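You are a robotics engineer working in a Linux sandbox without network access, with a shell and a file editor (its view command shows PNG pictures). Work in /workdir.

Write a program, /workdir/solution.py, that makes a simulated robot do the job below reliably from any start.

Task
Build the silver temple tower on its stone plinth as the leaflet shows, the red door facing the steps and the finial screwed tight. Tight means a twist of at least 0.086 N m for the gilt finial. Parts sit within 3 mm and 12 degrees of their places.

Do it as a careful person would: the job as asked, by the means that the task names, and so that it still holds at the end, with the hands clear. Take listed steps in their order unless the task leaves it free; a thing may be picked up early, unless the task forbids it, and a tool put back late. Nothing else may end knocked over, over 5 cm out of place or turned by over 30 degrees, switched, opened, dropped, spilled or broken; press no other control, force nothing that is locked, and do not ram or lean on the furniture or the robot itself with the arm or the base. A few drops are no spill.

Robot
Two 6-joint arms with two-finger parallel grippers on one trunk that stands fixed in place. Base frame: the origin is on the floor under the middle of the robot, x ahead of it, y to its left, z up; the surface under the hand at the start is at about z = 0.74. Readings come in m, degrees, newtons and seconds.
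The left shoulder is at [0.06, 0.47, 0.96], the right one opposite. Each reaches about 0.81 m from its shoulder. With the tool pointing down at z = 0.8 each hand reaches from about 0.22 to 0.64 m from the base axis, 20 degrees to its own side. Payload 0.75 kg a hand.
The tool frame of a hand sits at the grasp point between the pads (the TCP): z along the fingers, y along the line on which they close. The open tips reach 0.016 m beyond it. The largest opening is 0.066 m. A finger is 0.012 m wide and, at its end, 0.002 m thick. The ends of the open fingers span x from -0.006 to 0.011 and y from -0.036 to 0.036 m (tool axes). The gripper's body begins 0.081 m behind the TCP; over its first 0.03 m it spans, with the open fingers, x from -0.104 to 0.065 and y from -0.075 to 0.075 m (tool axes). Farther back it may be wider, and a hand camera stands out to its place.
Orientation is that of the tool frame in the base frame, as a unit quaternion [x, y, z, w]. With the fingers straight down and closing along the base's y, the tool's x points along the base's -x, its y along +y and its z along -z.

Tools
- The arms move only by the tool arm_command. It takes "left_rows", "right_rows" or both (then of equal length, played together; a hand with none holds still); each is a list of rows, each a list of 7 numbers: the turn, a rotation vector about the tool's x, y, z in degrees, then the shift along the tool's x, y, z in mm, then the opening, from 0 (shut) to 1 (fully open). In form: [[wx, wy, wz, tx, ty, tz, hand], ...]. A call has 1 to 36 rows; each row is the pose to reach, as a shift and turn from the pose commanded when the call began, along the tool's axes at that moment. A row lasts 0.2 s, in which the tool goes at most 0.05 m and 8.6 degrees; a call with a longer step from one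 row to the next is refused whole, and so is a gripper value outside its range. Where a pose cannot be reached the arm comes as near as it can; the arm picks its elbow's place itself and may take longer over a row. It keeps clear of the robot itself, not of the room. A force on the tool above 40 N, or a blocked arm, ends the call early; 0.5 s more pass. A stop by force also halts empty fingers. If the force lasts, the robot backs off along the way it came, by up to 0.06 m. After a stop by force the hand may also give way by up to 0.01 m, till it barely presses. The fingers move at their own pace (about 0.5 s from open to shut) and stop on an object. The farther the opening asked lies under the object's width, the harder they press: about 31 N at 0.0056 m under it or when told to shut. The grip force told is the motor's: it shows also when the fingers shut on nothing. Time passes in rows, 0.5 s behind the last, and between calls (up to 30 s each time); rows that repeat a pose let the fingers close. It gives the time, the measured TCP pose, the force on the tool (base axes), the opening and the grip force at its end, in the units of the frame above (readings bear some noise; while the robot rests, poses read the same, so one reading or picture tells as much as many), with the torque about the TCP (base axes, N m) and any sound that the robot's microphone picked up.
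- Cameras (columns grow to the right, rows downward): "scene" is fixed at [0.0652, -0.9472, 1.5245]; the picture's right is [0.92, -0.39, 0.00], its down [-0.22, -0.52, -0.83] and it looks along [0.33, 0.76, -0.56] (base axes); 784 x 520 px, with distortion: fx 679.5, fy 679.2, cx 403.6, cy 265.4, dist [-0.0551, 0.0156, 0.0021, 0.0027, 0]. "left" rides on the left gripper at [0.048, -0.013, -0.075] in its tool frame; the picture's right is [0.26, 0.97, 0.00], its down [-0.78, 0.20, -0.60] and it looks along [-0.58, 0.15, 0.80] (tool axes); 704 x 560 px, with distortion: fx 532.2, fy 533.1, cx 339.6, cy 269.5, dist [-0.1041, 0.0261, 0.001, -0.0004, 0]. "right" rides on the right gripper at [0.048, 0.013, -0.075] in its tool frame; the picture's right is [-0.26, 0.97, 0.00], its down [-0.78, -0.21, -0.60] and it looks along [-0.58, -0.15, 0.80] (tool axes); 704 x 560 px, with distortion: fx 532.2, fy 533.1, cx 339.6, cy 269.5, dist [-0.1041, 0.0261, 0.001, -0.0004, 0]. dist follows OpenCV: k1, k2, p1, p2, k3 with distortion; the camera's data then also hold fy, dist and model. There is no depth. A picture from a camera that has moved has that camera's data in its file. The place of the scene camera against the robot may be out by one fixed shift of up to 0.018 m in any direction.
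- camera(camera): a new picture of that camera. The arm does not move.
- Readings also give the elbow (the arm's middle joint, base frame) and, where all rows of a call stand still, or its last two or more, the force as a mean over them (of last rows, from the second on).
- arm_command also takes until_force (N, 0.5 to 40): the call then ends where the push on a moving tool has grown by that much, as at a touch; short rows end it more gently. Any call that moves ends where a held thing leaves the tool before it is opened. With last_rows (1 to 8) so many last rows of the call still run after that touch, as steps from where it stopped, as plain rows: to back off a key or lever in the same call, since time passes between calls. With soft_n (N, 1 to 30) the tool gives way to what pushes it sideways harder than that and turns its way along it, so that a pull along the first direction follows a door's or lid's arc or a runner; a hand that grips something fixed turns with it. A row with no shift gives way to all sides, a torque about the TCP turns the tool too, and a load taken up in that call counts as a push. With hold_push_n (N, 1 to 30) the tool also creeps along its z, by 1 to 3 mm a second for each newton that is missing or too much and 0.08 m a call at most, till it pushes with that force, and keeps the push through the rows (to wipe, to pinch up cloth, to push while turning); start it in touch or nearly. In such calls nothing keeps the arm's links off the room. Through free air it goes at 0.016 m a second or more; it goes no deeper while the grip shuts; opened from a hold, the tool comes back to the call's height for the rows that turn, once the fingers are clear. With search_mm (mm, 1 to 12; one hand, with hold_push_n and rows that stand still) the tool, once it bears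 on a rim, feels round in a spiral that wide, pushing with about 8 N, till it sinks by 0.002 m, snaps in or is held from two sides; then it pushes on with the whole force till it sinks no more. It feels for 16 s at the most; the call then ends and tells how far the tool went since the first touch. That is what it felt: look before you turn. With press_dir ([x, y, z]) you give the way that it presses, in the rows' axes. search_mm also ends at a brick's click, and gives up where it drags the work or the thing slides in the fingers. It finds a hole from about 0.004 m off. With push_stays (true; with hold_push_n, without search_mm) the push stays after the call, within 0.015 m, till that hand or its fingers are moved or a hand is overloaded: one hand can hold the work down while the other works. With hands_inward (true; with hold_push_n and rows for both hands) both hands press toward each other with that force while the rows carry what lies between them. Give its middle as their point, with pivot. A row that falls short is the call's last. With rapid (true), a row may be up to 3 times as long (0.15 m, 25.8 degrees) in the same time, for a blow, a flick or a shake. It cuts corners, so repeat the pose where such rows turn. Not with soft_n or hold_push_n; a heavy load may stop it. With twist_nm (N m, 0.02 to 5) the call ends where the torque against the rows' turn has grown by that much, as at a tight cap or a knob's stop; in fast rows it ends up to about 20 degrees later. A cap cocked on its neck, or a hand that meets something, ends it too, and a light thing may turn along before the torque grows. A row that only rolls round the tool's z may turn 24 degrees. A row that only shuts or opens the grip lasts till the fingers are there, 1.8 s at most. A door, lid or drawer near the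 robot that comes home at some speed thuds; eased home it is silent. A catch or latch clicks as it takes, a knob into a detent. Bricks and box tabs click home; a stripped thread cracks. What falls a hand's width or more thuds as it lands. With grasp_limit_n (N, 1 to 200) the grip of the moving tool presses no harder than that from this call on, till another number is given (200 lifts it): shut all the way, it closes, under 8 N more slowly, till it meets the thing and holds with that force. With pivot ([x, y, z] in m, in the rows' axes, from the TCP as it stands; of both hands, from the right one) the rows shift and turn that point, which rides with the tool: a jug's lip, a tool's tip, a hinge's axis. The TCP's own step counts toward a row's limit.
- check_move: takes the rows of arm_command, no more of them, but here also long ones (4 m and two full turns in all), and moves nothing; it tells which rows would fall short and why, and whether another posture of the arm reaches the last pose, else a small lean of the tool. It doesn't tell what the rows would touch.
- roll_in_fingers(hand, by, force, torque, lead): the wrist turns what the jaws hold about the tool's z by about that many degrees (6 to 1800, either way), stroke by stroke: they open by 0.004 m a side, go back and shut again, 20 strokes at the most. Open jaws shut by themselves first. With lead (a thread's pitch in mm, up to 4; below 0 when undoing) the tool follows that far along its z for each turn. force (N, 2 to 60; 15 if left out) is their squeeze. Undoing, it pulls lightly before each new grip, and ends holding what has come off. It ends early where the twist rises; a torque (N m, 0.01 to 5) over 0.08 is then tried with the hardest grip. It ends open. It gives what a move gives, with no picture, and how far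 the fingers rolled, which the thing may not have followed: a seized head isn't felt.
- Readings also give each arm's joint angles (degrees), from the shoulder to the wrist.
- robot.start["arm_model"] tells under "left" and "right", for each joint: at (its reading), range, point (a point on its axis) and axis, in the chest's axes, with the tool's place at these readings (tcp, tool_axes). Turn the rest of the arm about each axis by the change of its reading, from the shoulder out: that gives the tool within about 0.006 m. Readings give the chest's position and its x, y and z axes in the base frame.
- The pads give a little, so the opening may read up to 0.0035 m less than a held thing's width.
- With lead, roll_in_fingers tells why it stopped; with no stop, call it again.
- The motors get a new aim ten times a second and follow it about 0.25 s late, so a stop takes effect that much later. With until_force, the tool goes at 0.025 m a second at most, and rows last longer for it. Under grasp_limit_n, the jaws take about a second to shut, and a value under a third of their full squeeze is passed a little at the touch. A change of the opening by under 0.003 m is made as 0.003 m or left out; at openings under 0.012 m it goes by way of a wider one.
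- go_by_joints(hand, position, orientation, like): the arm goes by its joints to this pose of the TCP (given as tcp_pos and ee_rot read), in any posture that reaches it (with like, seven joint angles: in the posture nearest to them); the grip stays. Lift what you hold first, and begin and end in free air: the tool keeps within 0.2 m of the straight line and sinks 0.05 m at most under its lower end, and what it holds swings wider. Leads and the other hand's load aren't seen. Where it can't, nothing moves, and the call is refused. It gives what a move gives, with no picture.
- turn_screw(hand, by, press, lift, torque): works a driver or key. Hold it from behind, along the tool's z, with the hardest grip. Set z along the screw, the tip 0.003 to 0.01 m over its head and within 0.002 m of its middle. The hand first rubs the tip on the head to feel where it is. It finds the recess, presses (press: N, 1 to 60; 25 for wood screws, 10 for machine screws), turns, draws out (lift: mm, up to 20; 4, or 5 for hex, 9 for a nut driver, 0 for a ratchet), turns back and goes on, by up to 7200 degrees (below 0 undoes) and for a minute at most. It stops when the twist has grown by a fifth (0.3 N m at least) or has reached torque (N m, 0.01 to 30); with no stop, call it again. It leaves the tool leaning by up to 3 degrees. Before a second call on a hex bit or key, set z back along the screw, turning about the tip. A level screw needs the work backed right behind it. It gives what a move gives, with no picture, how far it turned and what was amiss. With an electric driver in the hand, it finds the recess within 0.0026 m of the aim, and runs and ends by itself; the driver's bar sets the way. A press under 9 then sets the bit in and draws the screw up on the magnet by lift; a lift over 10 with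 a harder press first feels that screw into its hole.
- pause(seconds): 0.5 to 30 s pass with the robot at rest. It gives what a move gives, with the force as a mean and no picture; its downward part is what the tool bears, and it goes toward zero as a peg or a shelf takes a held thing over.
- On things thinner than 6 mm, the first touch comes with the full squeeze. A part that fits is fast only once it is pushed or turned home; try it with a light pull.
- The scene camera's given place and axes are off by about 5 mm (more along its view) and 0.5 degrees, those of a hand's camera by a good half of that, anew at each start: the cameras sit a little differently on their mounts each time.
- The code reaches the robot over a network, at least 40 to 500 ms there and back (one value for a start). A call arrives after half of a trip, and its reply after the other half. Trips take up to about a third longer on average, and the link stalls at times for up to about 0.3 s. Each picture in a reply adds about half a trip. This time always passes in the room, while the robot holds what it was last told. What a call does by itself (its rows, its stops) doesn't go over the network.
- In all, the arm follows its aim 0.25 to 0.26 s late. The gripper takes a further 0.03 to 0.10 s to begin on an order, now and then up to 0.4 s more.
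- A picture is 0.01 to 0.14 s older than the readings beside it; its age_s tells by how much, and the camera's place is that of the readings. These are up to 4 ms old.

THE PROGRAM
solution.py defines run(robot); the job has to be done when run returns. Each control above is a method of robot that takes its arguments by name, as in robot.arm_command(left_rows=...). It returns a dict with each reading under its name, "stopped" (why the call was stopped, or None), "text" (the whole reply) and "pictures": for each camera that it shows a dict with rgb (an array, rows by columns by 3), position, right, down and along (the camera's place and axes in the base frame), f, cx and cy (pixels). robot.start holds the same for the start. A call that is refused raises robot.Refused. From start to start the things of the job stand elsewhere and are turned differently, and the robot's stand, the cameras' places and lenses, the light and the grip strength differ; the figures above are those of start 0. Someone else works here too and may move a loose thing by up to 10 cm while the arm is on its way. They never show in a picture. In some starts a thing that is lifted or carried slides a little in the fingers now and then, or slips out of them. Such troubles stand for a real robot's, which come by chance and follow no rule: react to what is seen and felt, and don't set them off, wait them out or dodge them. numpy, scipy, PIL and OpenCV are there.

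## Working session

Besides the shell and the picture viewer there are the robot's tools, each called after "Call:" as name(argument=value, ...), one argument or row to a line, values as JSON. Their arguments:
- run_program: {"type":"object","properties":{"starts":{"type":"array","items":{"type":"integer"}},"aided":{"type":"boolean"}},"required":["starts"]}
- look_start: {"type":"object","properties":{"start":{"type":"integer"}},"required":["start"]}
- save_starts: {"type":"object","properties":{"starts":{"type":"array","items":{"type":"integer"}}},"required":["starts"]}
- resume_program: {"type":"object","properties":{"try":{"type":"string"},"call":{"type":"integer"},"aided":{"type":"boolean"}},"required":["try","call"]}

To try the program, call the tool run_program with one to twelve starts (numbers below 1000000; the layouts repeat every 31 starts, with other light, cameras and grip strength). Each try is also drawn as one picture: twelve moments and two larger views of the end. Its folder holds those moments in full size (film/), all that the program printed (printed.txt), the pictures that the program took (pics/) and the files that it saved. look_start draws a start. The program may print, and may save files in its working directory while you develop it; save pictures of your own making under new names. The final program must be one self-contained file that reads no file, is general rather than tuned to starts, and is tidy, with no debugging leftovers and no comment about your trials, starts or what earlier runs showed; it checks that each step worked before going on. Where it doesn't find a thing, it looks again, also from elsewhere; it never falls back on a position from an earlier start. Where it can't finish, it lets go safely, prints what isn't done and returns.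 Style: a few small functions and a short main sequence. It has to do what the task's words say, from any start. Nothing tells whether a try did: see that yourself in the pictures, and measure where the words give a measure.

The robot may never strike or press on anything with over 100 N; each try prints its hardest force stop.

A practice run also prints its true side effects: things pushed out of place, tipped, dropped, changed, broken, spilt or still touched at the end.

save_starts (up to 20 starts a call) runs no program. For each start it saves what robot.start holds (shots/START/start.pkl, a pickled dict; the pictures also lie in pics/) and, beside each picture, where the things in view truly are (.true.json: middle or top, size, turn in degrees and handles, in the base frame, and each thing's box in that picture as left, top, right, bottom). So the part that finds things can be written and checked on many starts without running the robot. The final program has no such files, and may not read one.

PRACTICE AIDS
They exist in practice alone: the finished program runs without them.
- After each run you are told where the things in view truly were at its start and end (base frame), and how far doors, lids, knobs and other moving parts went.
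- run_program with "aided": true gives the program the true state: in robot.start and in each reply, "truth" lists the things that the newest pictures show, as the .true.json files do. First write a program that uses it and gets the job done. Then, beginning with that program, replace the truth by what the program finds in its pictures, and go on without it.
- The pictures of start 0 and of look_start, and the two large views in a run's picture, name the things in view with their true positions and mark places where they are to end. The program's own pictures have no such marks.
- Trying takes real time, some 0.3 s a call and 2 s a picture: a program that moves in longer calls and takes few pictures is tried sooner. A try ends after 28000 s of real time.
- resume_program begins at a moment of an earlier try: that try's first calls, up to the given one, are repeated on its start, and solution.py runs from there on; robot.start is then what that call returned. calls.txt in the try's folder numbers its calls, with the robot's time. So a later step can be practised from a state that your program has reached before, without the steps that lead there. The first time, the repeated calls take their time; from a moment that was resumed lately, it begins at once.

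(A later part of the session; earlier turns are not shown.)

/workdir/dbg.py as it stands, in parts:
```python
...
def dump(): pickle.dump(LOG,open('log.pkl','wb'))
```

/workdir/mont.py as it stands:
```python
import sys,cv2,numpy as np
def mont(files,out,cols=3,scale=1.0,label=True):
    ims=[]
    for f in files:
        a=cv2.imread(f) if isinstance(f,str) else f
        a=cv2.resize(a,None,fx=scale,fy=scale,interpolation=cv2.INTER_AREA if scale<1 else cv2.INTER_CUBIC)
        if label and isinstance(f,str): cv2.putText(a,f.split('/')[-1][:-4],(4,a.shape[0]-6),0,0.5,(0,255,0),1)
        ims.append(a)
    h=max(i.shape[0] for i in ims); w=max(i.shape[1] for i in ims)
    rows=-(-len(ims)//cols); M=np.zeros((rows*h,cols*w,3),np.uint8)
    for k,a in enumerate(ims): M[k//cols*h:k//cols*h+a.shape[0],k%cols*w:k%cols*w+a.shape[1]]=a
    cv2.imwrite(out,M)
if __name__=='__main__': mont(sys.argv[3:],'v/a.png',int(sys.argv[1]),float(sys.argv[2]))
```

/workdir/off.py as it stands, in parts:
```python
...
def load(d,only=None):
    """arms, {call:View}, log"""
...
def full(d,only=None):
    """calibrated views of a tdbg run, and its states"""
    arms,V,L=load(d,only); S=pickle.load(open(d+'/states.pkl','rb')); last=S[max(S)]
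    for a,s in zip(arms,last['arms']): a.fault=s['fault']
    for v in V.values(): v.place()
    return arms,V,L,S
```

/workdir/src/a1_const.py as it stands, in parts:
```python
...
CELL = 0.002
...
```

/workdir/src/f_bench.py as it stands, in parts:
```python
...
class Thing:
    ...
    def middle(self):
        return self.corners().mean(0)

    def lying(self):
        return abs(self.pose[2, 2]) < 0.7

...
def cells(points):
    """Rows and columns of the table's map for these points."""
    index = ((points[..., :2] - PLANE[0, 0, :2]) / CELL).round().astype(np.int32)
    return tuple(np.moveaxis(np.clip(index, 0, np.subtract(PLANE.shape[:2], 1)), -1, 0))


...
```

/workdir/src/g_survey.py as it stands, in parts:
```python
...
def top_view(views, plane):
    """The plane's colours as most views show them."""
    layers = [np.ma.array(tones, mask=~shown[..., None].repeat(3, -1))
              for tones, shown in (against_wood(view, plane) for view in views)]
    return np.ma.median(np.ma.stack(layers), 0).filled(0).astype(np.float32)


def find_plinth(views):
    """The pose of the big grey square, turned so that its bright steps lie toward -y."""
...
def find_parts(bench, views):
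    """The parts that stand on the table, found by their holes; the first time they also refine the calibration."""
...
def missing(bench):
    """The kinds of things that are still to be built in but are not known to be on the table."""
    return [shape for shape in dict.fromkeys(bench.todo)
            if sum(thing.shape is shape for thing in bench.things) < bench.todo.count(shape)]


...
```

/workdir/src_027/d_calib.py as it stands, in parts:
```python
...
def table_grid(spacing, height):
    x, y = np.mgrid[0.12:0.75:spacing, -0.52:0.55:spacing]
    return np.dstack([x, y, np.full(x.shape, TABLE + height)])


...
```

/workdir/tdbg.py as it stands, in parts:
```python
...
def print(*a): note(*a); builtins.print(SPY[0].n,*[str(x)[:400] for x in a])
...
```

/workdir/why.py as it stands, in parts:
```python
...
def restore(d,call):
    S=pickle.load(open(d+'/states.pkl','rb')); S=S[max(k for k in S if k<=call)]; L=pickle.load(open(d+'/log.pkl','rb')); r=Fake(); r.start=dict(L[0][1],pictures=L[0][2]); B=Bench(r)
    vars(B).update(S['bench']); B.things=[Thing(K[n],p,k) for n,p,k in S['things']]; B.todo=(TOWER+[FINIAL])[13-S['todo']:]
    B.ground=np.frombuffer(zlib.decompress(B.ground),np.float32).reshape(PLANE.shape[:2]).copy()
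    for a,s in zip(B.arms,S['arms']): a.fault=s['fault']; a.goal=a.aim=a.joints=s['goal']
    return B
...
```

```bash
cd /workdir && cat src/i_moves.py src/j_tower.py src/k_finial.py src/l_plinth.py src/z_main.py
```

```text
# ---------------------------------------------------------------- picking up and setting down

def check_grip(arm, shape, askew=False):
    if not 2 * shape.half - 0.005 < arm.opening < 2 * shape.half * (1.42 if askew else 1) + 0.003:
        raise Mishap(f"the {shape.name} is not between the pads, which are {arm.opening * 1000:.0f} mm apart")


def check_hold(arm):
    """Measures how the thing lies between the pads, and gives the view with the thing left out."""
    held = arm.held
    check_grip(arm, held.shape)
    view = arm.look()
    tool = arm.tool(view.joints)
    across = abs(held.pose[1, :3]).argmax()
    steps = np.r_[[0.0012] * 3, 0, 0, 0]
    steps[across], steps[3 + across] = 0.0003, 2
    steps[2] *= held.shape is not FINIAL
    pose, quality = held.shape.fit([view], tool @ held.pose, steps, own_axes=True)
    note('held', (between(tool @ held.pose, pose) * [1e3, 1e3, 1e3, 1, 1, 1]).round(1), round(quality, 2))
    if quality < CRISP:
        raise Mishap(f"the {held.shape.name} has shifted in the fingers")
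    held.pose = inv(tool) @ pose
    view.hide(carry(tool, held.corners()))
    return view


def pick(bench, thing, move):
    """Takes a close look at the thing, grips it and lifts it a little."""
    arm = move.arm
    hover = lifted(thing.pose @ move.hand, move.opening)
    if hover[2, 0] < -0.1:
        eyes = carry(shift(*thing.middle()) @ spin(2, np.arange(0, 360, 60)), [[0.05, 0, 0.17], [0.1, 0, 0.25]])
        view = look_at(bench, thing.middle(), eyes.swapaxes(0, 1).reshape(-1, 3))
    else:
        bench.travel(arm, arm.joints_for(hover))
        view = arm.look()
    thing.pose = refit(thing.shape, view, thing.pose)
    grasp, opening = thing.pose @ move.hand, move.opening
    bench.travel(arm, arm.joints_for(lifted(grasp, opening)))
    arm.set_grip(opening)
    for height in (0.012, 0):
        arm.glide(lifted(grasp, opening, height))
        arm.settle(lifted(grasp, opening, height), 0.001, 4)
    note('at grasp', (between(grasp, arm.tool()) * [1e3, 1e3, 1e3, 1, 1, 1]).round(1))
    if norm(between(grasp, arm.tool())[:3]) > 0.005:
        raise Mishap(f"the hand does not get to the {thing.shape.name}")
    arm.set_grip(0)
    check_grip(arm, thing.shape, move.askew)
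    arm.held, arm.origin = Thing(thing.shape, inv(move.hand), thing.door_known), thing.pose
    bench.things.remove(thing)
    arm.glide(lifted(grasp, opening))


def let_go(arm, rise):
    """Opens the fingers and draws the hand straight up."""
    arm.set_grip(min(arm.opening + 0.016, WIDEST))
    arm.held = None
    arm.glide(shift(z=rise) @ arm.tool(arm.goal), 0.02)
    arm.set_grip(WIDEST)


def set_down(bench, arm, goal):
    bench.travel(arm, arm.joints_for(shift(z=HOVER) @ goal @ inv(arm.held.pose)))
    check_grip(arm, arm.held.shape, askew=True)
    for height in (0.012, 0):
        release = shift(z=height) @ goal @ inv(arm.held.pose)
        arm.glide(release)
        arm.settle(release, 0.001, 2)
    bench.things.append(Thing(arm.held.shape, goal, arm.held.door_known))
    let_go(arm, HOVER)


# ---------------------------------------------------------------- threading parts onto the rod

def tool_over(arm, goal, height, x=0.0, y=0.0):
    """Tool pose that has the held part over its goal, with its foot at this height over the table."""
    return shift(x, y, TABLE + height - goal[2, 3]) @ goal @ inv(arm.held.pose)


def foot_height(arm):
    return (arm.tool() @ arm.held.pose)[2, 3] - TABLE


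def sight_rod(bench, arm, goal):
    """Finds the rod's tip from two sides with the part in hand, and gives the goal as it then lies."""
    view = check_hold(arm)
    room = cv2.erode(view.open, np.ones((31, 31)), borderValue=0)
    tip = carry(bench.plinth, [UP * STUD.height, UP * 0.2])
    offsets = (spin(2, np.arange(0, 360, 20))[:, None, :2, 0] * np.c_[0.025:0.1:0.01]).reshape(-1, 2)
    tools = tool_over(arm, goal, ABOVE, *offsets.T)
    joints = arm.joints_for(tools)
    shown = sample(room, view.project(carry(arm.tool(view.joints) @ inv(tools), tip))).min(1) > 0.9
    costs = norm(offsets, axis=1) + 0.006 * np.clip(7 - leeway(joints), 0, 7)
    pairs = list(itertools.combinations(np.flatnonzero(shown & Heights(bench).clear(arm, joints, arm.opening)), 2))
    if not pairs:
        raise Mishap("the rod cannot be seen past the part")
    first, second = offsets[list(min(pairs, key=lambda pair: (
        costs[list(pair)].sum() / norm(offsets[pair[0]] - offsets[pair[1]]) ** 0.6)))]
    bench.travel(arm, arm.joints_for(tool_over(arm, goal, ABOVE)))
    views = []
    for offset in (first, second):
        arm.glide(tool_over(arm, goal, ABOVE, *offset), 0.02)
        views.append(check_hold(arm))
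    end = STUD.on(CAP, 0.205) if arm.held.shape is FINIAL else STUD.on(ROD, bench.level())
    pose, quality = end.fit(views, bench.plinth, [0.001, 0.001, 0, 0, 0, 0], 5)
    note('rod', first.round(3), second.round(3), ((pose - bench.plinth)[:2, 3] * 1e3).round(1), round(quality, 2))
    if quality < CRISP:
        raise Mishap("the rod is not where it should be")
    goal, bench.plinth = pose @ inv(bench.plinth) @ goal, pose
    return goal


def sinks(arm, goal, height, stride=0.003, slack=0.005):
    """Lowers the held part to this height, with one more push if it lags; tells whether it got there."""
    arm.glide(tool_over(arm, goal, height), stride)
    if foot_height(arm) > height + 0.003:
        arm.glide(tool_over(arm, goal, height - 0.005))
    note('sink', round(height, 3), (between(shift(z=TABLE + height - goal[2, 3]) @ goal, arm.tool() @ arm.held.pose) * [1e3, 1e3, 1e3, 1, 1, 1]).round(1))
    return foot_height(arm) < height + slack


def dab(arm, goal, ledge, radii):
    """Dabs at growing distances round the goal until the part sinks past the ledge; gives the goal that did it."""
    offsets = [(0, 0)] + [spin(2, turn + 30 * k)[:2, 0] * radius
                          for k, radius in enumerate(radii) for turn in (0, 180, 60, 240, 120, 300)]
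    for offset in offsets:
        trial = shift(*offset) @ goal
        arm.glide(tool_over(arm, trial, ledge + 0.004))
        arm.settle(tool_over(arm, trial, ledge + 0.004))
        if sinks(arm, trial, ledge - 0.008):
            return trial
        arm.glide(tool_over(arm, trial, ledge + 0.004))
    raise Mishap(f"the {arm.held.shape.name} does not go onto the rod")


def thread(bench, arm, goal):
    """Leads the held part over the stud and the rod's shoulder, and down onto the tower."""
    goal = sight_rod(bench, arm, goal)
    arm.glide(tool_over(arm, goal, ABOVE - 0.005), 0.02)
    arm.settle(tool_over(arm, goal, ABOVE - 0.005), 0.001)
    check_hold(arm)
    before, goal = arm.held.pose, dab(arm, goal, STUD.height, (0.002, 0.004))
    check_hold(arm)
    if norm(between(before, arm.held.pose) / [0.003, 0.003, 0.006, 6, 6, 6]) > 1:
        raise Mishap(f"the {arm.held.shape.name} has been pushed back in the fingers")
    arm.held.pose = before
    if arm.held.shape is not FINIAL:
        goal = dab(arm, goal, ROD.height, (0.0008, 0.0016))
        for height in np.linspace(0.2, bench.level() - 0.001, int((0.21 - bench.level()) / 0.035) + 2)[1:]:
            if not sinks(arm, goal, height, 0.008, 0.008):
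                raise Mishap(f"the {arm.held.shape.name} sticks on the rod")
    let_go(arm, ABOVE + 0.015 - bench.level())
    if not sits(bench, [inspect(bench)]):
        raise Mishap(f"the {bench.todo[0].name} is not to be seen on the tower")
    bench.todo = bench.todo[1:]


def inspect(bench):
    """Looks at the tower from above and aside, takes the plinth's pose anew, and gives the view."""
    eyes = carry(bench.plinth @ spin(2, np.arange(15, 360, 30)), [[0.12, 0, 0.37], [0.17, 0, 0.34]])
    eyes = eyes[np.argsort([min(norm(arm.tool()[:3, 3] - eye) for arm in bench.arms) for eye in eyes[:, 0]])]
    view = look_at(bench, bench.plinth[:3, 3] + UP * bench.level() * 0.6, np.vstack([eyes[:, 0], eyes[:, 1]]))
    bench.plinth = refit(SLAB, view, bench.plinth)
    return view



# ---------------------------------------------------------------- screwing the finial tight

def wrist_over(arm, point, height, roll):
    """Joints that have the hand upright over the point, its wrist rolled by this much against the thread's sense."""
    joints = arm.joints_for(shift(*point[:2], TABLE + height) @ pointing(0, 0))
    return np.r_[joints[:5], -roll * SENSE[arm.side][5]]


def grip_finial(bench, arm):
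    """Rolls the open hand back, sighting the finial from two sides on the way, and grips it low down."""
    pose, views = bench.plinth @ shift(z=bench.level() + 0.002), []
    arm.set_grip(AJAR)
    for roll in (0, STROKE / 2):
        arm.roll(wrist_over(arm, pose[:, 3], GRIP_HEIGHT, roll), 23)
        views.append(arm.look())
    pose, quality = FINIAL.fit(views, pose, [0.001, 0.001, 0.001, 0, 0, 0], 3)
    note('finial on stud', (between(bench.plinth @ shift(z=bench.level()), pose) * 1e3)[:3].round(1), round(quality, 2), (arm.tool()[:3, 3] - pose[:3, 3]).round(4))
    if quality < CRISP:
        raise Mishap("the finial is not on the stud")
    bench.plinth[:2, 3] = pose[:2, 3]
    for height in GRIP_HEIGHT + np.array([0, 0.0005, 0.001, 0.002]):
        arm.settle(arm.tool(wrist_over(arm, pose[:, 3], height, STROKE / 2)), 0.0006, 5)
        if arm.tool()[2, 3] > TABLE + GRIP_HEIGHT - 0.0015:
            break
    arm.set_grip(0)
    check_grip(arm, FINIAL)


def stroke(bench, arm, friction):
    """Turns the finial on, in short steps once it bears on the crown block; tells whether it has got tight."""
    roll, twists = STROKE / 2, [0] * 8
    while roll > -STROKE / 2 and min(twists[-8:]) < BEARING:
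        roll = max(roll - (40 if twists[-1] < BEARING and roll < STROKE / 2 else 12), -STROKE / 2)
        twists.append(arm.roll(wrist_over(arm, bench.plinth[:, 3], GRIP_HEIGHT - 0.003, roll), 10.5) - friction)
        check_grip(arm, FINIAL)
        if np.mean(twists[-2:]) > 1.45 * TIGHT or np.mean(twists[-6:]) > 1.2 * TIGHT:
            note('tight', np.round(twists[8:], 2), round(arm.tool()[2, 3] - TABLE, 4))
            return True
    note('turned', np.round(twists[8:], 2), round(arm.tool()[2, 3] - TABLE, 4))
    return False


def tighten(bench):
    """Measures the friction of the empty wrist, then screws the finial down stroke by stroke."""
    rod = bench.plinth[:, 3]
    arm = max(bench.arms, key=lambda arm: leeway(wrist_over(arm, rod, GRIP_HEIGHT, 0)))
    bench.travel(arm, wrist_over(arm, rod, GRIP_HEIGHT + 0.04, 0))
    arm.glide(arm.tool(wrist_over(arm, rod, GRIP_HEIGHT, 0)))
    friction = np.mean([arm.roll(wrist_over(arm, rod, GRIP_HEIGHT, -roll), 10.5) for roll in range(15, 100, 15)])
    note('friction', round(friction, 3))
    for _ in range(14):
        grip_finial(bench, arm)
        if stroke(bench, arm, friction):
            bench.tight = True
            return
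    raise Mishap("the finial does not get tight")

# ---------------------------------------------------------------- bringing the plinth within reach

def shoulder_gap(bench, points):
    return np.min([norm(points[..., :2] - arm.shoulder[:2, 3], axis=-1) for arm in bench.arms], 0)


def sweep_gap(bench, step, points):
    """How far the points lie from the area that the plinth sweeps in this step."""
    corners = footprint(bench.plinth)[:, :2]
    outline = cv2.convexHull(np.vstack([corners, corners + step]).astype(np.float32))
    return np.array([-cv2.pointPolygonTest(outline, point[:2], True) for point in points])


def in_the_way(bench, step):
    gaps = sweep_gap(bench, step, [thing.middle() for thing in bench.things])
    return [thing for thing, gap in zip(bench.things, gaps) if gap < thing.shape.half * 1.4 + 0.012 and step.any()]


def cut_off(bench, step, ways):
    """How many things could be taken in none of their ways once the whole tower stands where this step leads."""
    future = copy.copy(bench)
    future.plinth, future.todo = shift(*step) @ bench.plinth, [FINIAL]
    heights, moved = Heights(future, *bench.things), in_the_way(bench, step)
    return sum(not any(takeable(heights, thing, [move]) for move in moves)
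               for thing, moves in ways.items() if moves and thing not in moved)


def rod_grips(bench, heights, step):
    way = shift(*np.linspace(0, step, 5).T) @ bench.plinth
    for skew, tilt, turn, arm in itertools.product((0, 8, -8), (45, 50, 40, 36), (0, 90, 180, 270), bench.arms):
        hand = shift(z=0.065) @ pointing(turn + skew, tilt) @ shift(z=-0.006)
        if heights.ease(arm, way @ hand, 0.04, ABOVE - 0.05).all():
            yield Move(arm, hand, 0.04)


def plan_slide(bench):
    """The shortest free slide after which a hand can stand upright over the rod and no part is cut off."""
    steps = np.mgrid[-16:17, -16:17].reshape(2, -1).T * 0.0125
    ends, heights = shift(*steps.T) @ bench.plinth, Heights(bench, *bench.things, tower=False)
    steps = steps[(shoulder_gap(bench, ends[..., 3]) < REACH - 0.01 * steps.any(1))
                  & ((heights.under(carry(ends, footprint(np.eye(4))), 0.01).max(1) < TABLE + TRACE / 2) | ~steps.any(1))]
    plans, ways = [], {thing: grasps(bench, heights, thing) for thing in bench.things}
    for step in sorted(steps, key=lambda step: norm(step) + 0.04 * len(in_the_way(bench, step))):
        move = next(rod_grips(bench, heights, step), None) if step.any() else None
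        if move or not step.any():
            plans.append((cut_off(bench, step, ways), step, move))
            if plans[-1][0] == 0 or len(plans) > 60:
                break
    if not plans:
        raise Mishap("the plinth cannot be brought within reach")
    return min(plans, key=lambda plan: plan[0])[1:]


def slide_plinth(bench):
    """Clears the way, takes the rod low down and slides the plinth along the table."""
    step, move = plan_slide(bench)
    bench.placed = move is None
    if bench.placed:
        return
    note('slide', step.round(2), move.arm.side, [thing.shape.name for thing in in_the_way(bench, step)])
    for thing in in_the_way(bench, step)[:1]:
        margin = thing.shape.half * 1.4 + 0.035
        return carry_out(bench, thing, aside(bench, thing, lambda poses: (
            (sweep_gap(bench, step, poses[..., 3]) > margin) & (shoulder_gap(bench, poses[..., 3]) < 0.6))))
    arm, lift = move.arm, shift(z=ABOVE - 0.05)
    bench.travel(arm, arm.joints_for(lift @ bench.plinth @ move.hand))
    grasp = refit(SLAB, arm.look(), bench.plinth) @ move.hand
    arm.set_grip(0.04)
    arm.settle(lift @ grasp, 0.001, 3)
    arm.glide(grasp)
    arm.settle(grasp, 0.001, 3)
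    arm.set_grip(0)
    check_grip(arm, ROD)
    end = shift(*step) @ grasp
    arm.glide(end, 0.006)
    arm.glide(shift(*(end - arm.tool())[:2, 3]) @ end, 0.006)
    note('slid', (between(shift(*step) @ grasp, arm.tool()) * [1e3, 1e3, 1e3, 1, 1, 1]).round(1))
    pose = arm.tool() @ inv(move.hand)
    bench.plinth = standing(*carry(pose, [UP * 0.065])[0, :2], yaw_of(pose))
    arm.follow([arm.joints])
    arm.set_grip(0.04)
    arm.glide(lift @ bench.plinth @ move.hand, 0.02)
    arm.set_grip(WIDEST)
    inspect(bench)
    bench.placed = shoulder_gap(bench, bench.plinth[:3, 3]) < REACH


# ---------------------------------------------------------------- the job

def carry_out(bench, thing, move):
    note('MOVE', thing.shape.name, move.arm.side, 'tilt', round(np.degrees(np.arcsin(np.clip((thing.pose @ move.hand)[2, 0], -1, 1)))), int(move.askew), thing.middle().round(3), '->', move.goal[:3, 3].round(3))
    pick(bench, thing, move)
    if norm((move.goal - bench.plinth)[:2, 3]) < 0.01:
        thread(bench, move.arm, move.goal)
    else:
        set_down(bench, move.arm, move.goal)
        if move.askew or (thing.pose[2, 2] < 0.7 and thing.shape is not FINIAL):
            bench.things[-1].sure = bench.surveyed = False


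def next_part(bench):
    """Takes the part whose turn it is one move farther."""
    things = [thing for thing in bench.things if thing.shape is bench.todo[0]]
    if not things:
        raise Mishap(f"the {bench.todo[0].name} is not to be seen")
    thing = min(things, key=lambda thing: norm(thing.middle() - bench.plinth[:3, 3]))
    if thing.shape is SHRINE and thing.pose[2, 2] > 0.7 and not (thing.door_known or find_door(bench, thing)):
        move = aside(bench, thing, lambda poses: shoulder_gap(bench, poses[..., 3]) < 0.45)
    else:
        move = toward_rod(bench, thing)
    carry_out(bench, thing, move)


def put_back(bench, arm):
    """Leaves a held part on the rod if it is threaded already, or else near where it was taken from."""
    x, y, z = (inv(bench.plinth) @ arm.tool() @ arm.held.pose)[:3, 3]
    if np.hypot(x, y) < 0.005 and z < ROD.height - 0.005:
        return arm.glide(shift(z=bench.level() + 0.001 - z) @ arm.tool(), 0.008)
    arm.glide(shift(z=ABOVE + 0.01 - z if np.hypot(x, y) < 0.08 else 0.02) @ arm.tool())
    heights, move = Heights(bench), Move(arm, inv(arm.held.pose), min(arm.opening + 0.016, WIDEST))
    spots = free_poses(heights, Thing(arm.held.shape, arm.origin))
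    set_down(bench, arm, next(toward(heights, [move], spots), replace(move, goal=arm.origin)).goal)


def free_hands(bench):
    """After a mishap, gets the hands empty and up from the table; everything is then looked over again."""
    for arm in bench.arms:
        arm.anchor()
        if arm.held and arm.opening > 0.004:
            put_back(bench, arm)
        arm.held = None
        arm.set_grip(min(max(arm.opening + 0.014, AJAR), WIDEST))
        tool = arm.tool(arm.goal)
        rise = bench.summit() + TABLE + 0.04 - tool[2, 3]
        if rise > 0:
            near = norm((tool - bench.plinth)[:2, 3]) < 0.04
            arm.glide(lifted(tool, arm.grip, rise if near else min(rise, HOVER)), 0.02)
        arm.set_grip(WIDEST)
    bench.todo = bench.todo or [FINIAL]
    bench.upset = bench.surveyed = False


def advance(bench):
    if bench.upset:
        free_hands(bench)
    elif not bench.surveyed:
        survey(bench)
    elif not bench.placed and bench.level() < 0.05:
        slide_plinth(bench)
    elif bench.todo:
        next_part(bench)
    else:
        tighten(bench)


def begin(bench):
    for arm in bench.arms:
        arm.glide(shift(z=max(1.09 - arm.tool()[2, 3], 0.001)) @ arm.tool(), 0.03)
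    for arm in bench.arms:
        arm.anchor()
        arm.follow([REST])


def work(bench):
    """Advances the job step by step; after a mishap it starts afresh from what is then to be seen."""
    for _ in range(150):
        try:
            advance(bench)
        except (Mishap, bench.robot.Refused) as mishap:
            print(f"Trying again, as {mishap}.")
            bench.upset = True
            bench.mishaps.append(len(bench.todo))
        if bench.tight or bench.mishaps.count(len(bench.todo)) > 6:
            return


def withdraw(bench):
    try:
        free_hands(bench)
        bench.travel(bench.arms[0], REST)
    except (Mishap, bench.robot.Refused) as mishap:
        print(f"The arms are not back at rest, as {mishap}.")


def run(robot):
    bench = Bench(robot)
    begin(bench)
    work(bench)
    missing = [f"the {shape.name} is not on the tower" for shape in bench.todo] + ["the finial is not tight"]
    withdraw(bench)
    print("The tower is built and the finial is tight." if bench.tight else f"Not done: {', '.join(missing)}.")
```

```bash
cd /workdir && cat tdbg.py; echo ------; cat f7.py; echo ------; cat off.py; echo ------; cat why.py; echo ------; cat build.sh res.sh ed.py; echo -----; cat x8.py; ls runs
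```

```text
import base64
import builtins
NOTES=open('notes.txt','w')
def note(*a): builtins.print('%4d'%SPY[0].n,*a,file=NOTES,flush=True)
def print(*a): note(*a); builtins.print(SPY[0].n,*[str(x)[:400] for x in a])
SPY=[]; STATES={}; RESUME=None; KINDS={k.name:k for k in TOWER+[FINIAL]}
def pack(t): return t and (t.shape.name,t.pose,t.door_known)
def unpack(t): return t and Thing(KINDS[t[0]],t[1],t[2])
def checkpoint(B,extra=None):
    s={k:v for k,v in vars(B).items() if k not in('robot','arms','things','todo')}
    if B.ground is not None: s['ground']=__import__('zlib').compress(B.ground.tobytes())
    STATES[SPY[0].n]=copy.deepcopy(dict(bench=s,things=[pack(t) for t in B.things],todo=len(B.todo),extra=extra,arms=[{k:(pack(v) if k=='held' else v) for k,v in vars(a).items() if k!='robot'} for a in B.arms]))
def restore(robot,S):
    B=Bench.__new__(Bench); vars(B).update(S['bench']); B.robot=robot; B.things=[unpack(t) for t in S['things']]; B.todo=(TOWER+[FINIAL])[13-S['todo']:]; B.arms=[]
    if B.ground is not None: B.ground=np.frombuffer(__import__('zlib').decompress(B.ground),np.float32).reshape(PLANE.shape[:2]).copy()
    for d in S['arms']:
        a=Arm.__new__(Arm); vars(a).update(d); a.held=unpack(a.held); a.robot=robot; B.arms.append(a)
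    return B
_advance=advance
def advance(B): checkpoint(B); _advance(B)
_run=run
def run(robot):
    robot=Spy(robot); SPY.append(robot)
    try:
        if RESUME: S=pickle.loads(base64.b64decode(RESUME)); resumed(restore(robot,S),S['extra'])
        else: _run(robot)
    except Exception as e: print('CRASH',traceback.format_exc(limit=-3))
    finally: robot.camera(camera='scene'); dump(); pickle.dump(STATES,open('states.pkl','wb'))
------
from why import *
for d in sys.argv[1:]:
    L=pickle.load(open(d+'/log.pkl','rb')); S=pickle.load(open(d+'/states.pkl','rb')); c0=max(S)
    cams=[l[1] for l in L[1:] if l[0]=='camera' and l[2]['camera']!='scene']
    arms,V,L,S=full(d,only=cams[-18:]); vs=list(V.values()); B=restore(d,c0)
    print(d,'expected',[(t.shape.name,t.middle()[:2].round(2).tolist(),round(t.pose[2,2],1)) for t in B.things if t.pose[2,2]<.9])
    sol.note=lambda *a: a[0]=='stray' and print('   ',a[1],a[2][0],[x[1] for x in a[2] if norm(np.subtract(x[0],a[2][0][0]))>.05][:1])
    t0=time.time(); identify(B,vs)
    print('    %.0fs'%(time.time()-t0),len(B.things),[(t.shape.name,t.middle()[:2].round(2).tolist(),round(t.pose[2,2],1)) for t in B.things if t.pose[2,2]<.9],flush=True)
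------
"""offline helpers: load the current source and replay logged pictures"""
import glob,pickle,sys,types,os,time
import numpy as np,cv2
sys.modules['sol']=sol=types.ModuleType('sol')
exec(compile(''.join(open(f).read() for f in sorted(glob.glob('/workdir/src/*.py'))),'sol','exec'),sol.__dict__)
sol.note=lambda *a: print('   ',*a)
from sol import *
from mont import mont
from tr import truth
np.set_printoptions(precision=4,suppress=True,linewidth=170)
class Fake: pass
def load(d,only=None):
    """arms, {call:View}, log"""
    L=pickle.load(open(d+'/log.pkl','rb')); r=Fake(); r.start=dict(L[0][1],pictures=L[0][2])
    arms={s:Arm(r,s) for s in('left','right')}; V={}; names=sorted(glob.glob(d+'/pics/*_left.png')+glob.glob(d+'/pics/*_right.png'),key=lambda f:int(f.split('/')[-1].split('_')[0]))[-sum(l[0]=='camera' and l[2]['camera']!='scene' for l in L[1:]):]; k=0
    for l in L[1:]:
        if l[0]=='camera' and l[2]['camera']=='scene': pass
        elif l[0]=='camera' and only is not None and l[1] not in only: k+=1
        elif l[0]=='camera':
            s=l[2]['camera']; p=dict(l[4][s],rgb=cv2.imread(names[k])[...,::-1].copy()); V[l[1]]=View(arms[s],p); V[l[1]].truth=l[3].get('truth'); V[l[1]].file=names[k]; k+=1
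        elif l[0]=='note': pass
        else:
            for a in arms.values(): a.read(l[3])
    return list(arms.values()),V,L
def draw(v,items=(),crop=None,scale=1,mask=False):
    im=cv2.resize(np.ascontiguousarray(v.rgb[...,::-1]),None,fx=scale,fy=scale,interpolation=cv2.INTER_CUBIC)
    if mask:
        cv2.drawContours(im,cv2.findContours(cv2.resize(v.open,None,fx=scale,fy=scale).astype(np.uint8),cv2.RETR_LIST,cv2.CHAIN_APPROX_SIMPLE)[0],-1,(255,0,255),1)
    for sh,pose in items:
        E=sh.edges; rays=carry(inv(pose),[v.eye])-E[:,:3]; a,b=(rays*E[:,6:9]).sum(-1)>0,(rays*E[:,9:12]).sum(-1)>0; w=(a^b)+(a&b)*E[:,12]
        for u in (v.project(carry(pose,E[w>0,:3]))+.5)*scale-.5: cv2.circle(im,tuple((u*16).astype(int).tolist()),14,(0,255,0),-1,cv2.LINE_AA,4)
    if crop is not None:
        c=(v.project(np.array(crop[0]))+.5)*scale; im=cv2.getRectSubPix(im,(crop[1],crop[1]),tuple(map(float,c)))
    return im
import re
def surveyed(d):
    """Bench with cached calibration/things, and the 18 survey views"""
    arms,V,L=load(d); vs=list(V.values())[:18]; r=Fake(); r.start=dict(L[0][1],pictures=L[0][2]); B=Bench(r); B.arms=arms
    F,TH,P=pickle.load(open('/workdir/sv.pkl','rb'))[d]; K={k.name:k for k in TOWER}
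    for a,f in zip(arms,F): a.fault=f
    for v in vs: v.place()
    B.things=[Thing(K[n],p) for n,p in TH if n in K]; B.plinth=P; B.T=truth(int(re.search(r'start(\d+)',d)[1])%31)
    return B,vs
SV=['runs/010_start0','runs/014_start9']+sorted(glob.glob('runs/015_*'))
def full(d,only=None):
    """calibrated views of a tdbg run, and its states"""
    arms,V,L=load(d,only); S=pickle.load(open(d+'/states.pkl','rb')); last=S[max(S)]
    for a,s in zip(arms,last['arms']): a.fault=s['fault']
    for v in V.values(): v.place()
    return arms,V,L,S
------
"""why.py run call name : which constraint stops each hold"""
from off import *
import zlib,tr
K={k.name:k for k in TOWER+[FINIAL]}
def restore(d,call):
    S=pickle.load(open(d+'/states.pkl','rb')); S=S[max(k for k in S if k<=call)]; L=pickle.load(open(d+'/log.pkl','rb')); r=Fake(); r.start=dict(L[0][1],pictures=L[0][2]); B=Bench(r)
    vars(B).update(S['bench']); B.things=[Thing(K[n],p,k) for n,p,k in S['things']]; B.todo=(TOWER+[FINIAL])[13-S['todo']:]
    B.ground=np.frombuffer(zlib.decompress(B.ground),np.float32).reshape(PLANE.shape[:2]).copy()
    for a,s in zip(B.arms,S['arms']): a.fault=s['fault']; a.goal=a.aim=a.joints=s['goal']
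    return B
def why(B,th,skews=(0,)):
    H=Heights(B,th); print(th.shape.name,th.middle().round(3),round(yaw_of(th.pose)))
    az=yaw_of(th.pose@spin(1,-90))+np.array([0,180]) if th.lying() else yaw_of(th.pose)+np.arange(0,360,90)
    for a in B.arms:
      for z in az:
       for sk in skews:
        row=[]
        for t in range(-50,51,10):
            g,op=th.pose@hold(th,z+sk,t),min(2*th.shape.half*abs(spin(2,sk)[0,:2]).sum()+.01,WIDEST); s=''
            for h in (0,.03,.06):
                q=a.joints_for(lifted(g,op,h)); bad=np.flatnonzero((q<LOWEST)|(q>HIGHEST))
                if len(bad): s='q%d=%d'%(bad[0]+1,q[bad[0]]); break
                w,tl=(a.root()@p for p in links(a.side,q+a.fault[:6]))
                for n,P,m in(('B',carry(tl,GRIPPER),(.01,.005)),('S',carry(w,SLEEVE),(.01,.005)),('F',carry(tl,fingers(op).reshape(-1,3)),(.002,0))):
                    if not H.avoids(P,*m): s+=n+('g' if (P[:,2]<=H.under(P,m[0])+m[1]).any() else 's')
                if s: break
            row.append('%-7s'%(s or 'OK'))
        if any(r[0]!='q' for r in row): print(a.side[0],'%4d'%wrap(z+sk),''.join(row))
if __name__=='__main__':
    B=restore(glob.glob('runs/'+sys.argv[1])[0],int(sys.argv[2]))
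    for th in B.things:
        if th.shape.name.startswith(sys.argv[3]): why(B,th,tuple(map(int,sys.argv[4:])) or (0,))
------
#!/bin/bash
# no args: final build (debug lines with note( are stripped); with args: debug build
cd /workdir; export LC_ALL=C
if [ -z "$1" ]; then cat src/*.py | grep -v '^ *note(' > solution.py; else cat src/*.py dbg.py "$@" > solution.py; fi
python3 lint.py solution.py && wc -l solution.py
#!/bin/bash
# res.sh RUN CALL [file defining resumed(B,extra)] : debug build that goes on from a checkpoint
cd /workdir; python3 -c "
import pickle,base64;S=pickle.load(open('runs/$1/states.pkl','rb'));k=max(c for c in S if c<=$2);print('call',k);open('v/resume.py','w').write('RESUME=%r\ndef resumed(B,extra): work(B)\n'%base64.b64encode(pickle.dumps(S[k])))"
./build.sh tdbg.py v/resume.py $3
def sub(f,a,b):
    f='/workdir/'+(f if '/' in f or f.endswith('.py') else [g for g in __import__('glob').glob('src/'+f+'*.py')][0]); s=open(f).read(); assert s.count(a)==1,(f,a,s.count(a)); open(f,'w').write(s.replace(a,b))
def cut(f,a,b,new):
    """replace from marker a up to (not including) marker b (None = end)"""
    f=__import__('glob').glob('/workdir/src/'+f+'*.py')[0]; s=open(f).read(); assert s.count(a)==1,(f,a,s.count(a)); i=s.index(a); j=s.index(b,i+1) if b else len(s); open(f,'w').write(s[:i]+new+s[j:])
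-----
def closeups(B):
    for th in B.things:
        eyes = carry(shift(*th.middle()) @ spin(2, np.arange(0, 360, 60)), [[0.03, 0, 0.15], [0.1, 0, 0.25]])
        if th in B.upsetting: look_at(B, th.middle(), eyes.swapaxes(0, 1).reshape(-1, 3))
def _run(robot):
    B = Bench(robot); begin(B); survey(B); B.upsetting = []
    for shape, kind in ((TERRACE, 1), (SHRINE, 0), (SPACER, 1), (SPACER, 0), (CROWN, 1), (TOWER[10], 0), (TOWER[4], 1), (TOWER[8], 1)):
        for th in [t for t in B.things if t.shape is shape and t not in B.upsetting]:
            try:
                H = Heights(B, th)
                if kind: moves = topplings(B, H, th)
                else:
                    side = Thing(shape, standing(*th.middle()[:2], 0) @ shape.on_side())
                    if shape is TOWER[10]: side.pose = shift(z=0.004) @ standing(*th.middle()[:2], 0) @ spin(1, 95) @ shift(-0.015, 0, -0.008)
                    moves = list(toward(H, holds(B, th, (42, -46, 46, -42)), free_poses(H, side)))
                moves = takeable(H, th, moves)
                if not moves: note('no move', shape.name); continue
                carry_out(B, th, moves[0]); B.upsetting.append(B.things[-1]); break
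            except Mishap as m:
                print('mishap', m); free_hands(B); break
    closeups(B)
    del B.upsetting; B.surveyed = False; checkpoint(B)
    survey(B)
003_start2
004_start0
005_start0
006_start1
006_start14
006_start5
007_start1
008_start27
009_start0
010_start0
011_start0
012_start0
013_start2
014_start9
015_start47
015_start51
015_start55
015_start58
015_start73
015_start92
016_start0
016_start28
017_start0
017_start28
018_start0
018_start28
018_start5
019_start0
020_start0
021_start0
022_start0
023_start0
024_start0
025_start125
025_start126
025_start127
025_start128
025_start129
025_start130
025_start131
025_start132
025_start133
025_start134
025_start135
025_start136
026_start13
026_start14
026_start15
026_start17
026_start18
026_start19
026_start21
026_start22
026_start23
026_start25
026_start26
026_start29
027_start168
027_start169
027_start170
027_start171
027_start172
027_start173
027_start174
027_start175
027_start176
027_start177
027_start178
027_start179
028_start186
028_start187
028_start188
028_start189
028_start190
028_start191
```

```bash
cd /workdir && cat pt.sh ps.sh plantest.py; cat f3.py; cat cr2.py; cat dr.py; cat st.py
```

```text
export OMP_NUM_THREADS=1; cd /workdir; rm -f v/f[0-9]*.png; L=${@:-$(seq 0 30)}
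echo $L | tr ' ' '\n' | xargs -P2 -n1 python3 plantest.py > v/p1.txt 2>&1
cat /workdir/v/p1.txt | sed -E 's/ [a-z]{3}[LR](37|40|33)( |$)/ . /g;s/ [a-z]{3}[LR](37|40|33)( |$)/ . /g;s/\. //g'
"""kinematic dry run of the planner on true layouts"""
from off import *
import tr
K={k.name:k for k in TOWER}
def bench_for(i):
    r=Fake(); r.start=tr.start(i); B=Bench(r)
    for t in truth(i):
        n=t['name'].replace('silver ','').replace('gilt ',''); c=t['centre']
        if n in K and n!=t['name']: B.things.append(Thing(K[n],standing(*c[:2],t['yaw']),True))
        if n=='finial': B.things.append(Thing(FINIAL,standing(*c[:2],t['yaw'],TABLE+.009)@spin(1,90)@shift(z=-.018)))
        if n=='stone plinth': B.plinth=standing(*c[:2],t['yaw'])@shift(y=.009)
    B.surveyed=True; P=np.array([t.middle() for t in B.things]); st=[t['centre'] for t in truth(i) if 'red polish' in t['name']]
    if st: edge,seam=st[0][0]-.059,st[0][1]+.066
    else: edge=max(e for e in(.15,.2,.25) if e<P[:,0].min()-.02); seam=min([e for e in(-.254,-.304,-.354,-.404) if e<P[:,1].min()-.012][:1] or [-.404])
    x,y=PLANE[...,0],PLANE[...,1]; ours=np.zeros(x.shape,np.uint8)
    for c in [t.corners() for t in B.things]+[footprint(B.plinth)]: paint(ours,c,1)
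    foreign=((y>seam+.74)&(x>edge+.215)&(x<edge+.37))|((y>seam+.775)&(x>edge+.04))|((y<seam-.035)&(x>edge+.03)&(x<edge+.15))|((y<seam-.08)&(x>edge+.16))|(x>edge+.44)
    od=cv2.dilate(ours,disc(.016))>0; foreign&=~od
    for t in B.things: foreign&=norm(PLANE-t.middle(),axis=-1)>.05
    B.ground=(TABLE+np.where(foreign,np.maximum((x-x[ours>0].max()-.015)*1.4,.058),((((x<edge)|(y<seam))&~od)|(x<.2))*TRACE)).astype(np.float32)
    if os.path.exists('ground/%d.npy'%i): B.ground=np.load('ground/%d.npy'%i)
    for a in B.arms: a.goal=a.aim=a.joints=REST
    return B
def follow(s,path,stride=0,learn=False): s.goal=s.aim=s.joints=path[-1]; s.opening=.03
Arm.follow=follow; Arm.set_grip=lambda s,w:setattr(s,'grip',w); Arm.look=lambda s:True
sol.refit=lambda sh,v,p:p if v else 1/0; sol.check_grip=lambda *a,**k:0; sol.check_hold=lambda a:0
sol.survey=lambda B:setattr(B,'surveyed',True); Arm.opening=.03
def thread(B,a,goal):
    B.travel(a,a.joints_for(tool_over(a,goal,ABOVE))); a.held=None; a.grip=WIDEST; B.todo=B.todo[1:]; inspect(B)
sol.thread=sol.screw_on=thread
def diag(B,i):
    H=Heights(B); im=cv2.cvtColor(np.clip((H.map-TABLE)*2500+40,0,255).astype(np.uint8),cv2.COLOR_GRAY2BGR)
    th=min([t for t in B.things if t.shape is B.todo[0]],key=lambda t:norm(t.middle()-B.plinth[:3,3])); H=Heights(B,th)
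    for p in free_poses(H,th): cv2.circle(im,tuple(map(int,cells(p[:3,3])[::-1])),1,(0,200,0),-1)
    cv2.circle(im,tuple(map(int,cells(th.middle())[::-1])),12,(0,0,255),1)
    for a in B.arms: cv2.circle(im,(int((a.shoulder[1,3]+.52)/CELL),-30),272,(255,100,0),1)
    im=np.ascontiguousarray(im[::-1,::-1]); cv2.putText(im,str(i)+' '+th.shape.name,(5,20),0,.6,(0,0,255),2); cv2.imwrite('v/f%02d.png'%i,im)
    msg=''
    for a in B.arms:
        az=yaw_of(th.pose@spin(1,-90))+np.array([0,180]) if th.lying() else yaw_of(th.pose)+np.arange(0,360,90)
        E=np.array([[H.ease(a,(th.pose@hold(th,z,t))[None],.05)[0] for z in az] for t in TABLE_TILTS]); msg+=' %s:%d'%(a.side,(E>0).sum())
    print('   diag',th.middle().round(2),msg)
for i in map(int,sys.argv[1:]):
    B=bench_for(i); out=[]; t0=time.time()
    def note(*a):
        if a[0]=='slide': out.append('[%s %s %d]'%(a[1],a[2][0],len(a[3])))
        if a[0]=='MOVE': out.append(a[1].split()[0][:3]+a[2][0].upper()+str(a[4])+('s' if a[5] else '')+('' if a[-1][2]>.76 else '*'))
    sol.note=note
    try:
        while B.todo and len(out)<60: advance(B)
    except Exception as e: diag(B,i); out.append('FAIL '+repr(e)); import traceback; isinstance(e,Mishap) or traceback.print_exc(limit=-2)
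    print(i,'%.0fs'%(time.time()-t0),'relays',sum('*' in o for o in out),' '.join(out),flush=True)
"""finial finder and sits on every survey of the given runs"""
from why import *
for d in sys.argv[1:]:
    L=pickle.load(open(d+'/log.pkl','rb')); S=pickle.load(open(d+'/states.pkl','rb')); N=open(d+'/notes.txt').read().splitlines()
    ends=[int(n.split()[0]) for n in N if ' found ' in n]
    for e in ends[:1]+ends[1:][-2:]:
        cams=[l[1] for l in L[1:] if l[0]=='camera' and l[1]<=e][-18:]
        arms,V,_,_=full(d,only=cams); vs=list(V.values())
        try: B=restore(d,e)
        except Exception as x: print(d,e,'no state'); continue
        if B.plinth is None: continue
        B.things=[t for t in B.things if t.shape is not FINIAL]; out=[]; sol.note=lambda *a: out.append(a)
        T=[t for v in vs for t in v.truth or [] if 'finial' in t['name']]
        t0=time.time(); find_stray(B,vs,FINIAL); dt=time.time()-t0; fits=out[0][2]
        near=lambda p: T and np.hypot(*(np.array(p[:2])-T[0]['centre'][:2]))<.03
        good=[f for f in fits if near(f[0])]; bad=[f for f in fits if not near(f[0])]
        sits(B,vs)
        print(d[-3:],e,'%.0fs'%dt,T and (T[0]['centre'],T[0]['tilt']),good[:1],[f[1] for f in good[1:]],'| false',[f[1] for f in bad[:1]],'|',out[-1][1] if out[-1][0]=='sits' else 'shrine',out[-1][-1],flush=True)
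import pickle,glob,sys,re,numpy as np
for d in sorted(sum([glob.glob('runs/%s*'%a) for a in sys.argv[1:]],[])):
    L=pickle.load(open(d+'/log.pkl','rb')); P=None; h=[]
    for l in L[1:]:
        if l[0]=='camera':
            T={t['name']:t for t in l[3].get('truth') or []}; P=T.get('stone plinth',P); c=T.get('silver crown block')
            if c and c['centre'][2]>.93 and P: h.append((l[1],(c['yaw']-P['yaw']+45)%90-45))
    out=[]
    for l in open(d+'/notes.txt'):
        if ' turned ' in l or ' tight [' in l:
            n=int(l.split()[0]); m=re.search(r'\] (0\.\d+)',l)
            after=[v for k,v in h if k>n]
            out.append('%s:%s'%(m.group(1)[2:] if m else '?', '%.0f'%after[0] if after else '-'))
    print(d[-3:],' '.join(out))
"""drops: where the held thing left the hand and how it came to rest"""
import pickle,glob,sys,re,numpy as np
for d in sorted(sum([glob.glob('runs/%s*'%a) for a in sys.argv[1:]],[])):
    L=pickle.load(open(d+'/log.pkl','rb')); N=open(d+'/notes.txt').read().splitlines(); C={l[1]:l for l in L[1:]}
    for k,n in enumerate(N):
        if 'Trying' in n and ('left the' in n or 'leaves' in n or 'slip' in n or 'no longer' in n or 'lost' in n or 'between the pads' in n):
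            c=int(n.split()[0]); mv=[m for m in N[:k] if ' MOVE ' in m][-1]; name=re.search(r'MOVE (.*) (left|right)',mv); side=name[2]
            l=C[c] if C[c][0]!='camera' else C[c-1]; z=l[3][side+'_tcp_pos']
            res=[]
            for l in L[1:]:
                if l[0]=='camera' and c<l[1]<c+60:
                    res+=[(t['name'][:22],tuple(t['centre']),t['tilt']) for t in l[3].get('truth') or [] if name[1].split()[0] in t['name'] and t['centre'][2]<.8 and (t['tilt']>3 or 'spacer' not in t['name'])]
            print(d[-3:],c,name[1],mv.split('tilt')[1][:4],'z',z,n[22:70],'|',sorted(set(res))[:2])
"""st.py runprefix : stats from notes"""
import sys,glob,re,numpy as np
np.set_printoptions(precision=2,suppress=True,linewidth=200)
Q={}; 
for f in sorted(glob.glob('runs/%s*/notes.txt'%sys.argv[1])):
    st=f.split('start')[1].split('/')[0]; part=''; out=[]; nd=0
    for l in open(f):
        w=l.split()
        if len(w)<2 or not w[0].isdigit(): continue
        if w[1]=='MOVE': part=w[2]; nd=0
        nums=lambda: [float(x) for x in re.findall(r'-?\d+\.?\d*',l[l.rindex('['):])]
        if w[1] in('rod','held','sits','refit'):
            k=w[1]+(' '+w[2] if w[1] in('sits','refit') and w[2] in('plinth','shrine','finial') else ' fin' if part=='finial' and w[1] in ('rod','held') else ''); Q.setdefault(k,[]).append((float(w[-1]),st,w[0]))
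        if w[1]=='rod' and np.hypot(*nums()[:2])>1.6: out.append('%s rod %s %s'%(w[0],part,nums()))
        if w[1]=='held' and (np.abs(nums()[:3]).max()>2.6 or np.abs(nums()[3:6]).max()>3.5): out.append('%s held %s %s'%(w[0],part,nums()))
        if w[1]=='sink' and w[2]=='0.214':
            nd+=1
            if nd>1: out.append('%s dab%d %s'%(w[0],nd,part))
        if w[1]=='at' and np.abs(nums()[:3]).max()>2.2: out.append('%s grasp %s %s'%(w[0],part,nums()[:3]))
    print(st,' | '.join(out))
for k,v in Q.items():
    v.sort(); print(k,len(v),'med',v[len(v)//2][0],' '.join('%.2f@%s:%s'%x for x in v[:9]))
```

```bash
cd /workdir && cat > f8.py <<'EOF'
from why import *
import pickle
out={}
for d in sorted(glob.glob('runs/028_*')):
    L=pickle.load(open(d+'/log.pkl','rb')); S=pickle.load(open(d+'/states.pkl','rb')); c0=max(S)
    cams=[l[1] for l in L[1:] if l[0]=='camera' and l[2]['camera']!='scene']
    arms,V,L,S=full(d,only=cams[-18:]); vs=list(V.values()); B=restore(d,c0)
    exp=[t for t in B.things if t.lying()]
    sol.note=lambda *a:0
    B.things=find_parts(B,vs); B.plinth=find_plinth(vs)
    out[d]=([(t.shape.name,t.pose) for t in B.things],B.plinth,[(t.shape.name,t.pose) for t in exp])
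    plane = table_grid(CELL, 0.009); tones = top_view(vs, plane)
    im=np.clip(128+tones[...,::-1]*110,0,255).astype(np.uint8); im=cv2.resize(im,None,fx=1.3,fy=1.3)
    for t in exp: cv2.circle(im,tuple(int(c*1.3) for c in cells(t.middle())[::-1]),20,(0,0,255),1)
    for t in B.things: cv2.circle(im,tuple(int(c*1.3) for c in cells(t.middle())[::-1]),2,(0,255,0),-1)
    cv2.imwrite('v/t%s.png'%d[-3:],im[::-1,::-1])
    print(d,[s.name for s in missing(B)],[(t.shape.name,t.middle().round(3)) for t in exp],flush=True)
pickle.dump(out,open('v/f8.pkl','wb'))
EOF
python3 f8.py && python3 mont.py 3 1 v/t186.png v/t187.png v/t188.png v/t189.png v/t190.png v/t191.png
```

```text
runs/028_start186 ['spacer', 'finial'] [('finial', array([ 0.466, -0.086,  0.749])), ('spacer', array([ 0.341, -0.107,  0.788])), ('spacer', array([0.545, 0.18 , 0.75 ])), ('wide roof', array([ 0.556, -0.247,  0.786]))]
runs/028_start187 ['shrine room', 'finial'] [('finial', array([0.498, 0.276, 0.749])), ('shrine room', array([0.57 , 0.28 , 0.757])), ('spacer', array([0.321, 0.344, 0.788])), ('narrowest roof', array([0.545, 0.18 , 0.759])), ('wide roof', array([ 0.362, -0.161,  0.786]))]
runs/028_start188 ['spacer', 'finial'] [('finial', array([ 0.237, -0.077,  0.749])), ('terrace', array([ 0.416, -0.083,  0.787])), ('spacer', array([ 0.441, -0.157,  0.788])), ('spacer', array([0.47 , 0.355, 0.75 ])), ('crown block', array([ 0.257, -0.239,  0.788])), ('narrow roof', array([ 0.387, -0.236,  0.786]))]
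runs/028_start189 ['shrine room', 'finial'] [('finial', array([0.261, 0.12 , 0.749])), ('shrine room', array([0.47 , 0.105, 0.757])), ('spacer', array([ 0.316, -0.007,  0.788])), ('wide roof', array([ 0.341, -0.309,  0.786]))]
runs/028_start190 ['shrine room', 'spacer', 'finial'] [('finial', array([0.273, 0.08 , 0.749])), ('terrace', array([ 0.583, -0.198,  0.787])), ('shrine room', array([0.37 , 0.105, 0.757])), ('spacer', array([ 0.446, -0.156,  0.788])), ('spacer', array([0.57 , 0.255, 0.75 ])), ('wide roof', array([ 0.376, -0.23 ,  0.786]))]
runs/028_start191 ['spacer', 'finial'] [('finial', array([ 0.43 , -0.257,  0.749])), ('spacer', array([0.352, 0.242, 0.788])), ('spacer', array([ 0.47, -0.07,  0.75])), ('narrowest roof', array([ 0.37 , -0.145,  0.759])), ('wide roof', array([ 0.526, -0.21 ,  0.786]))]
```

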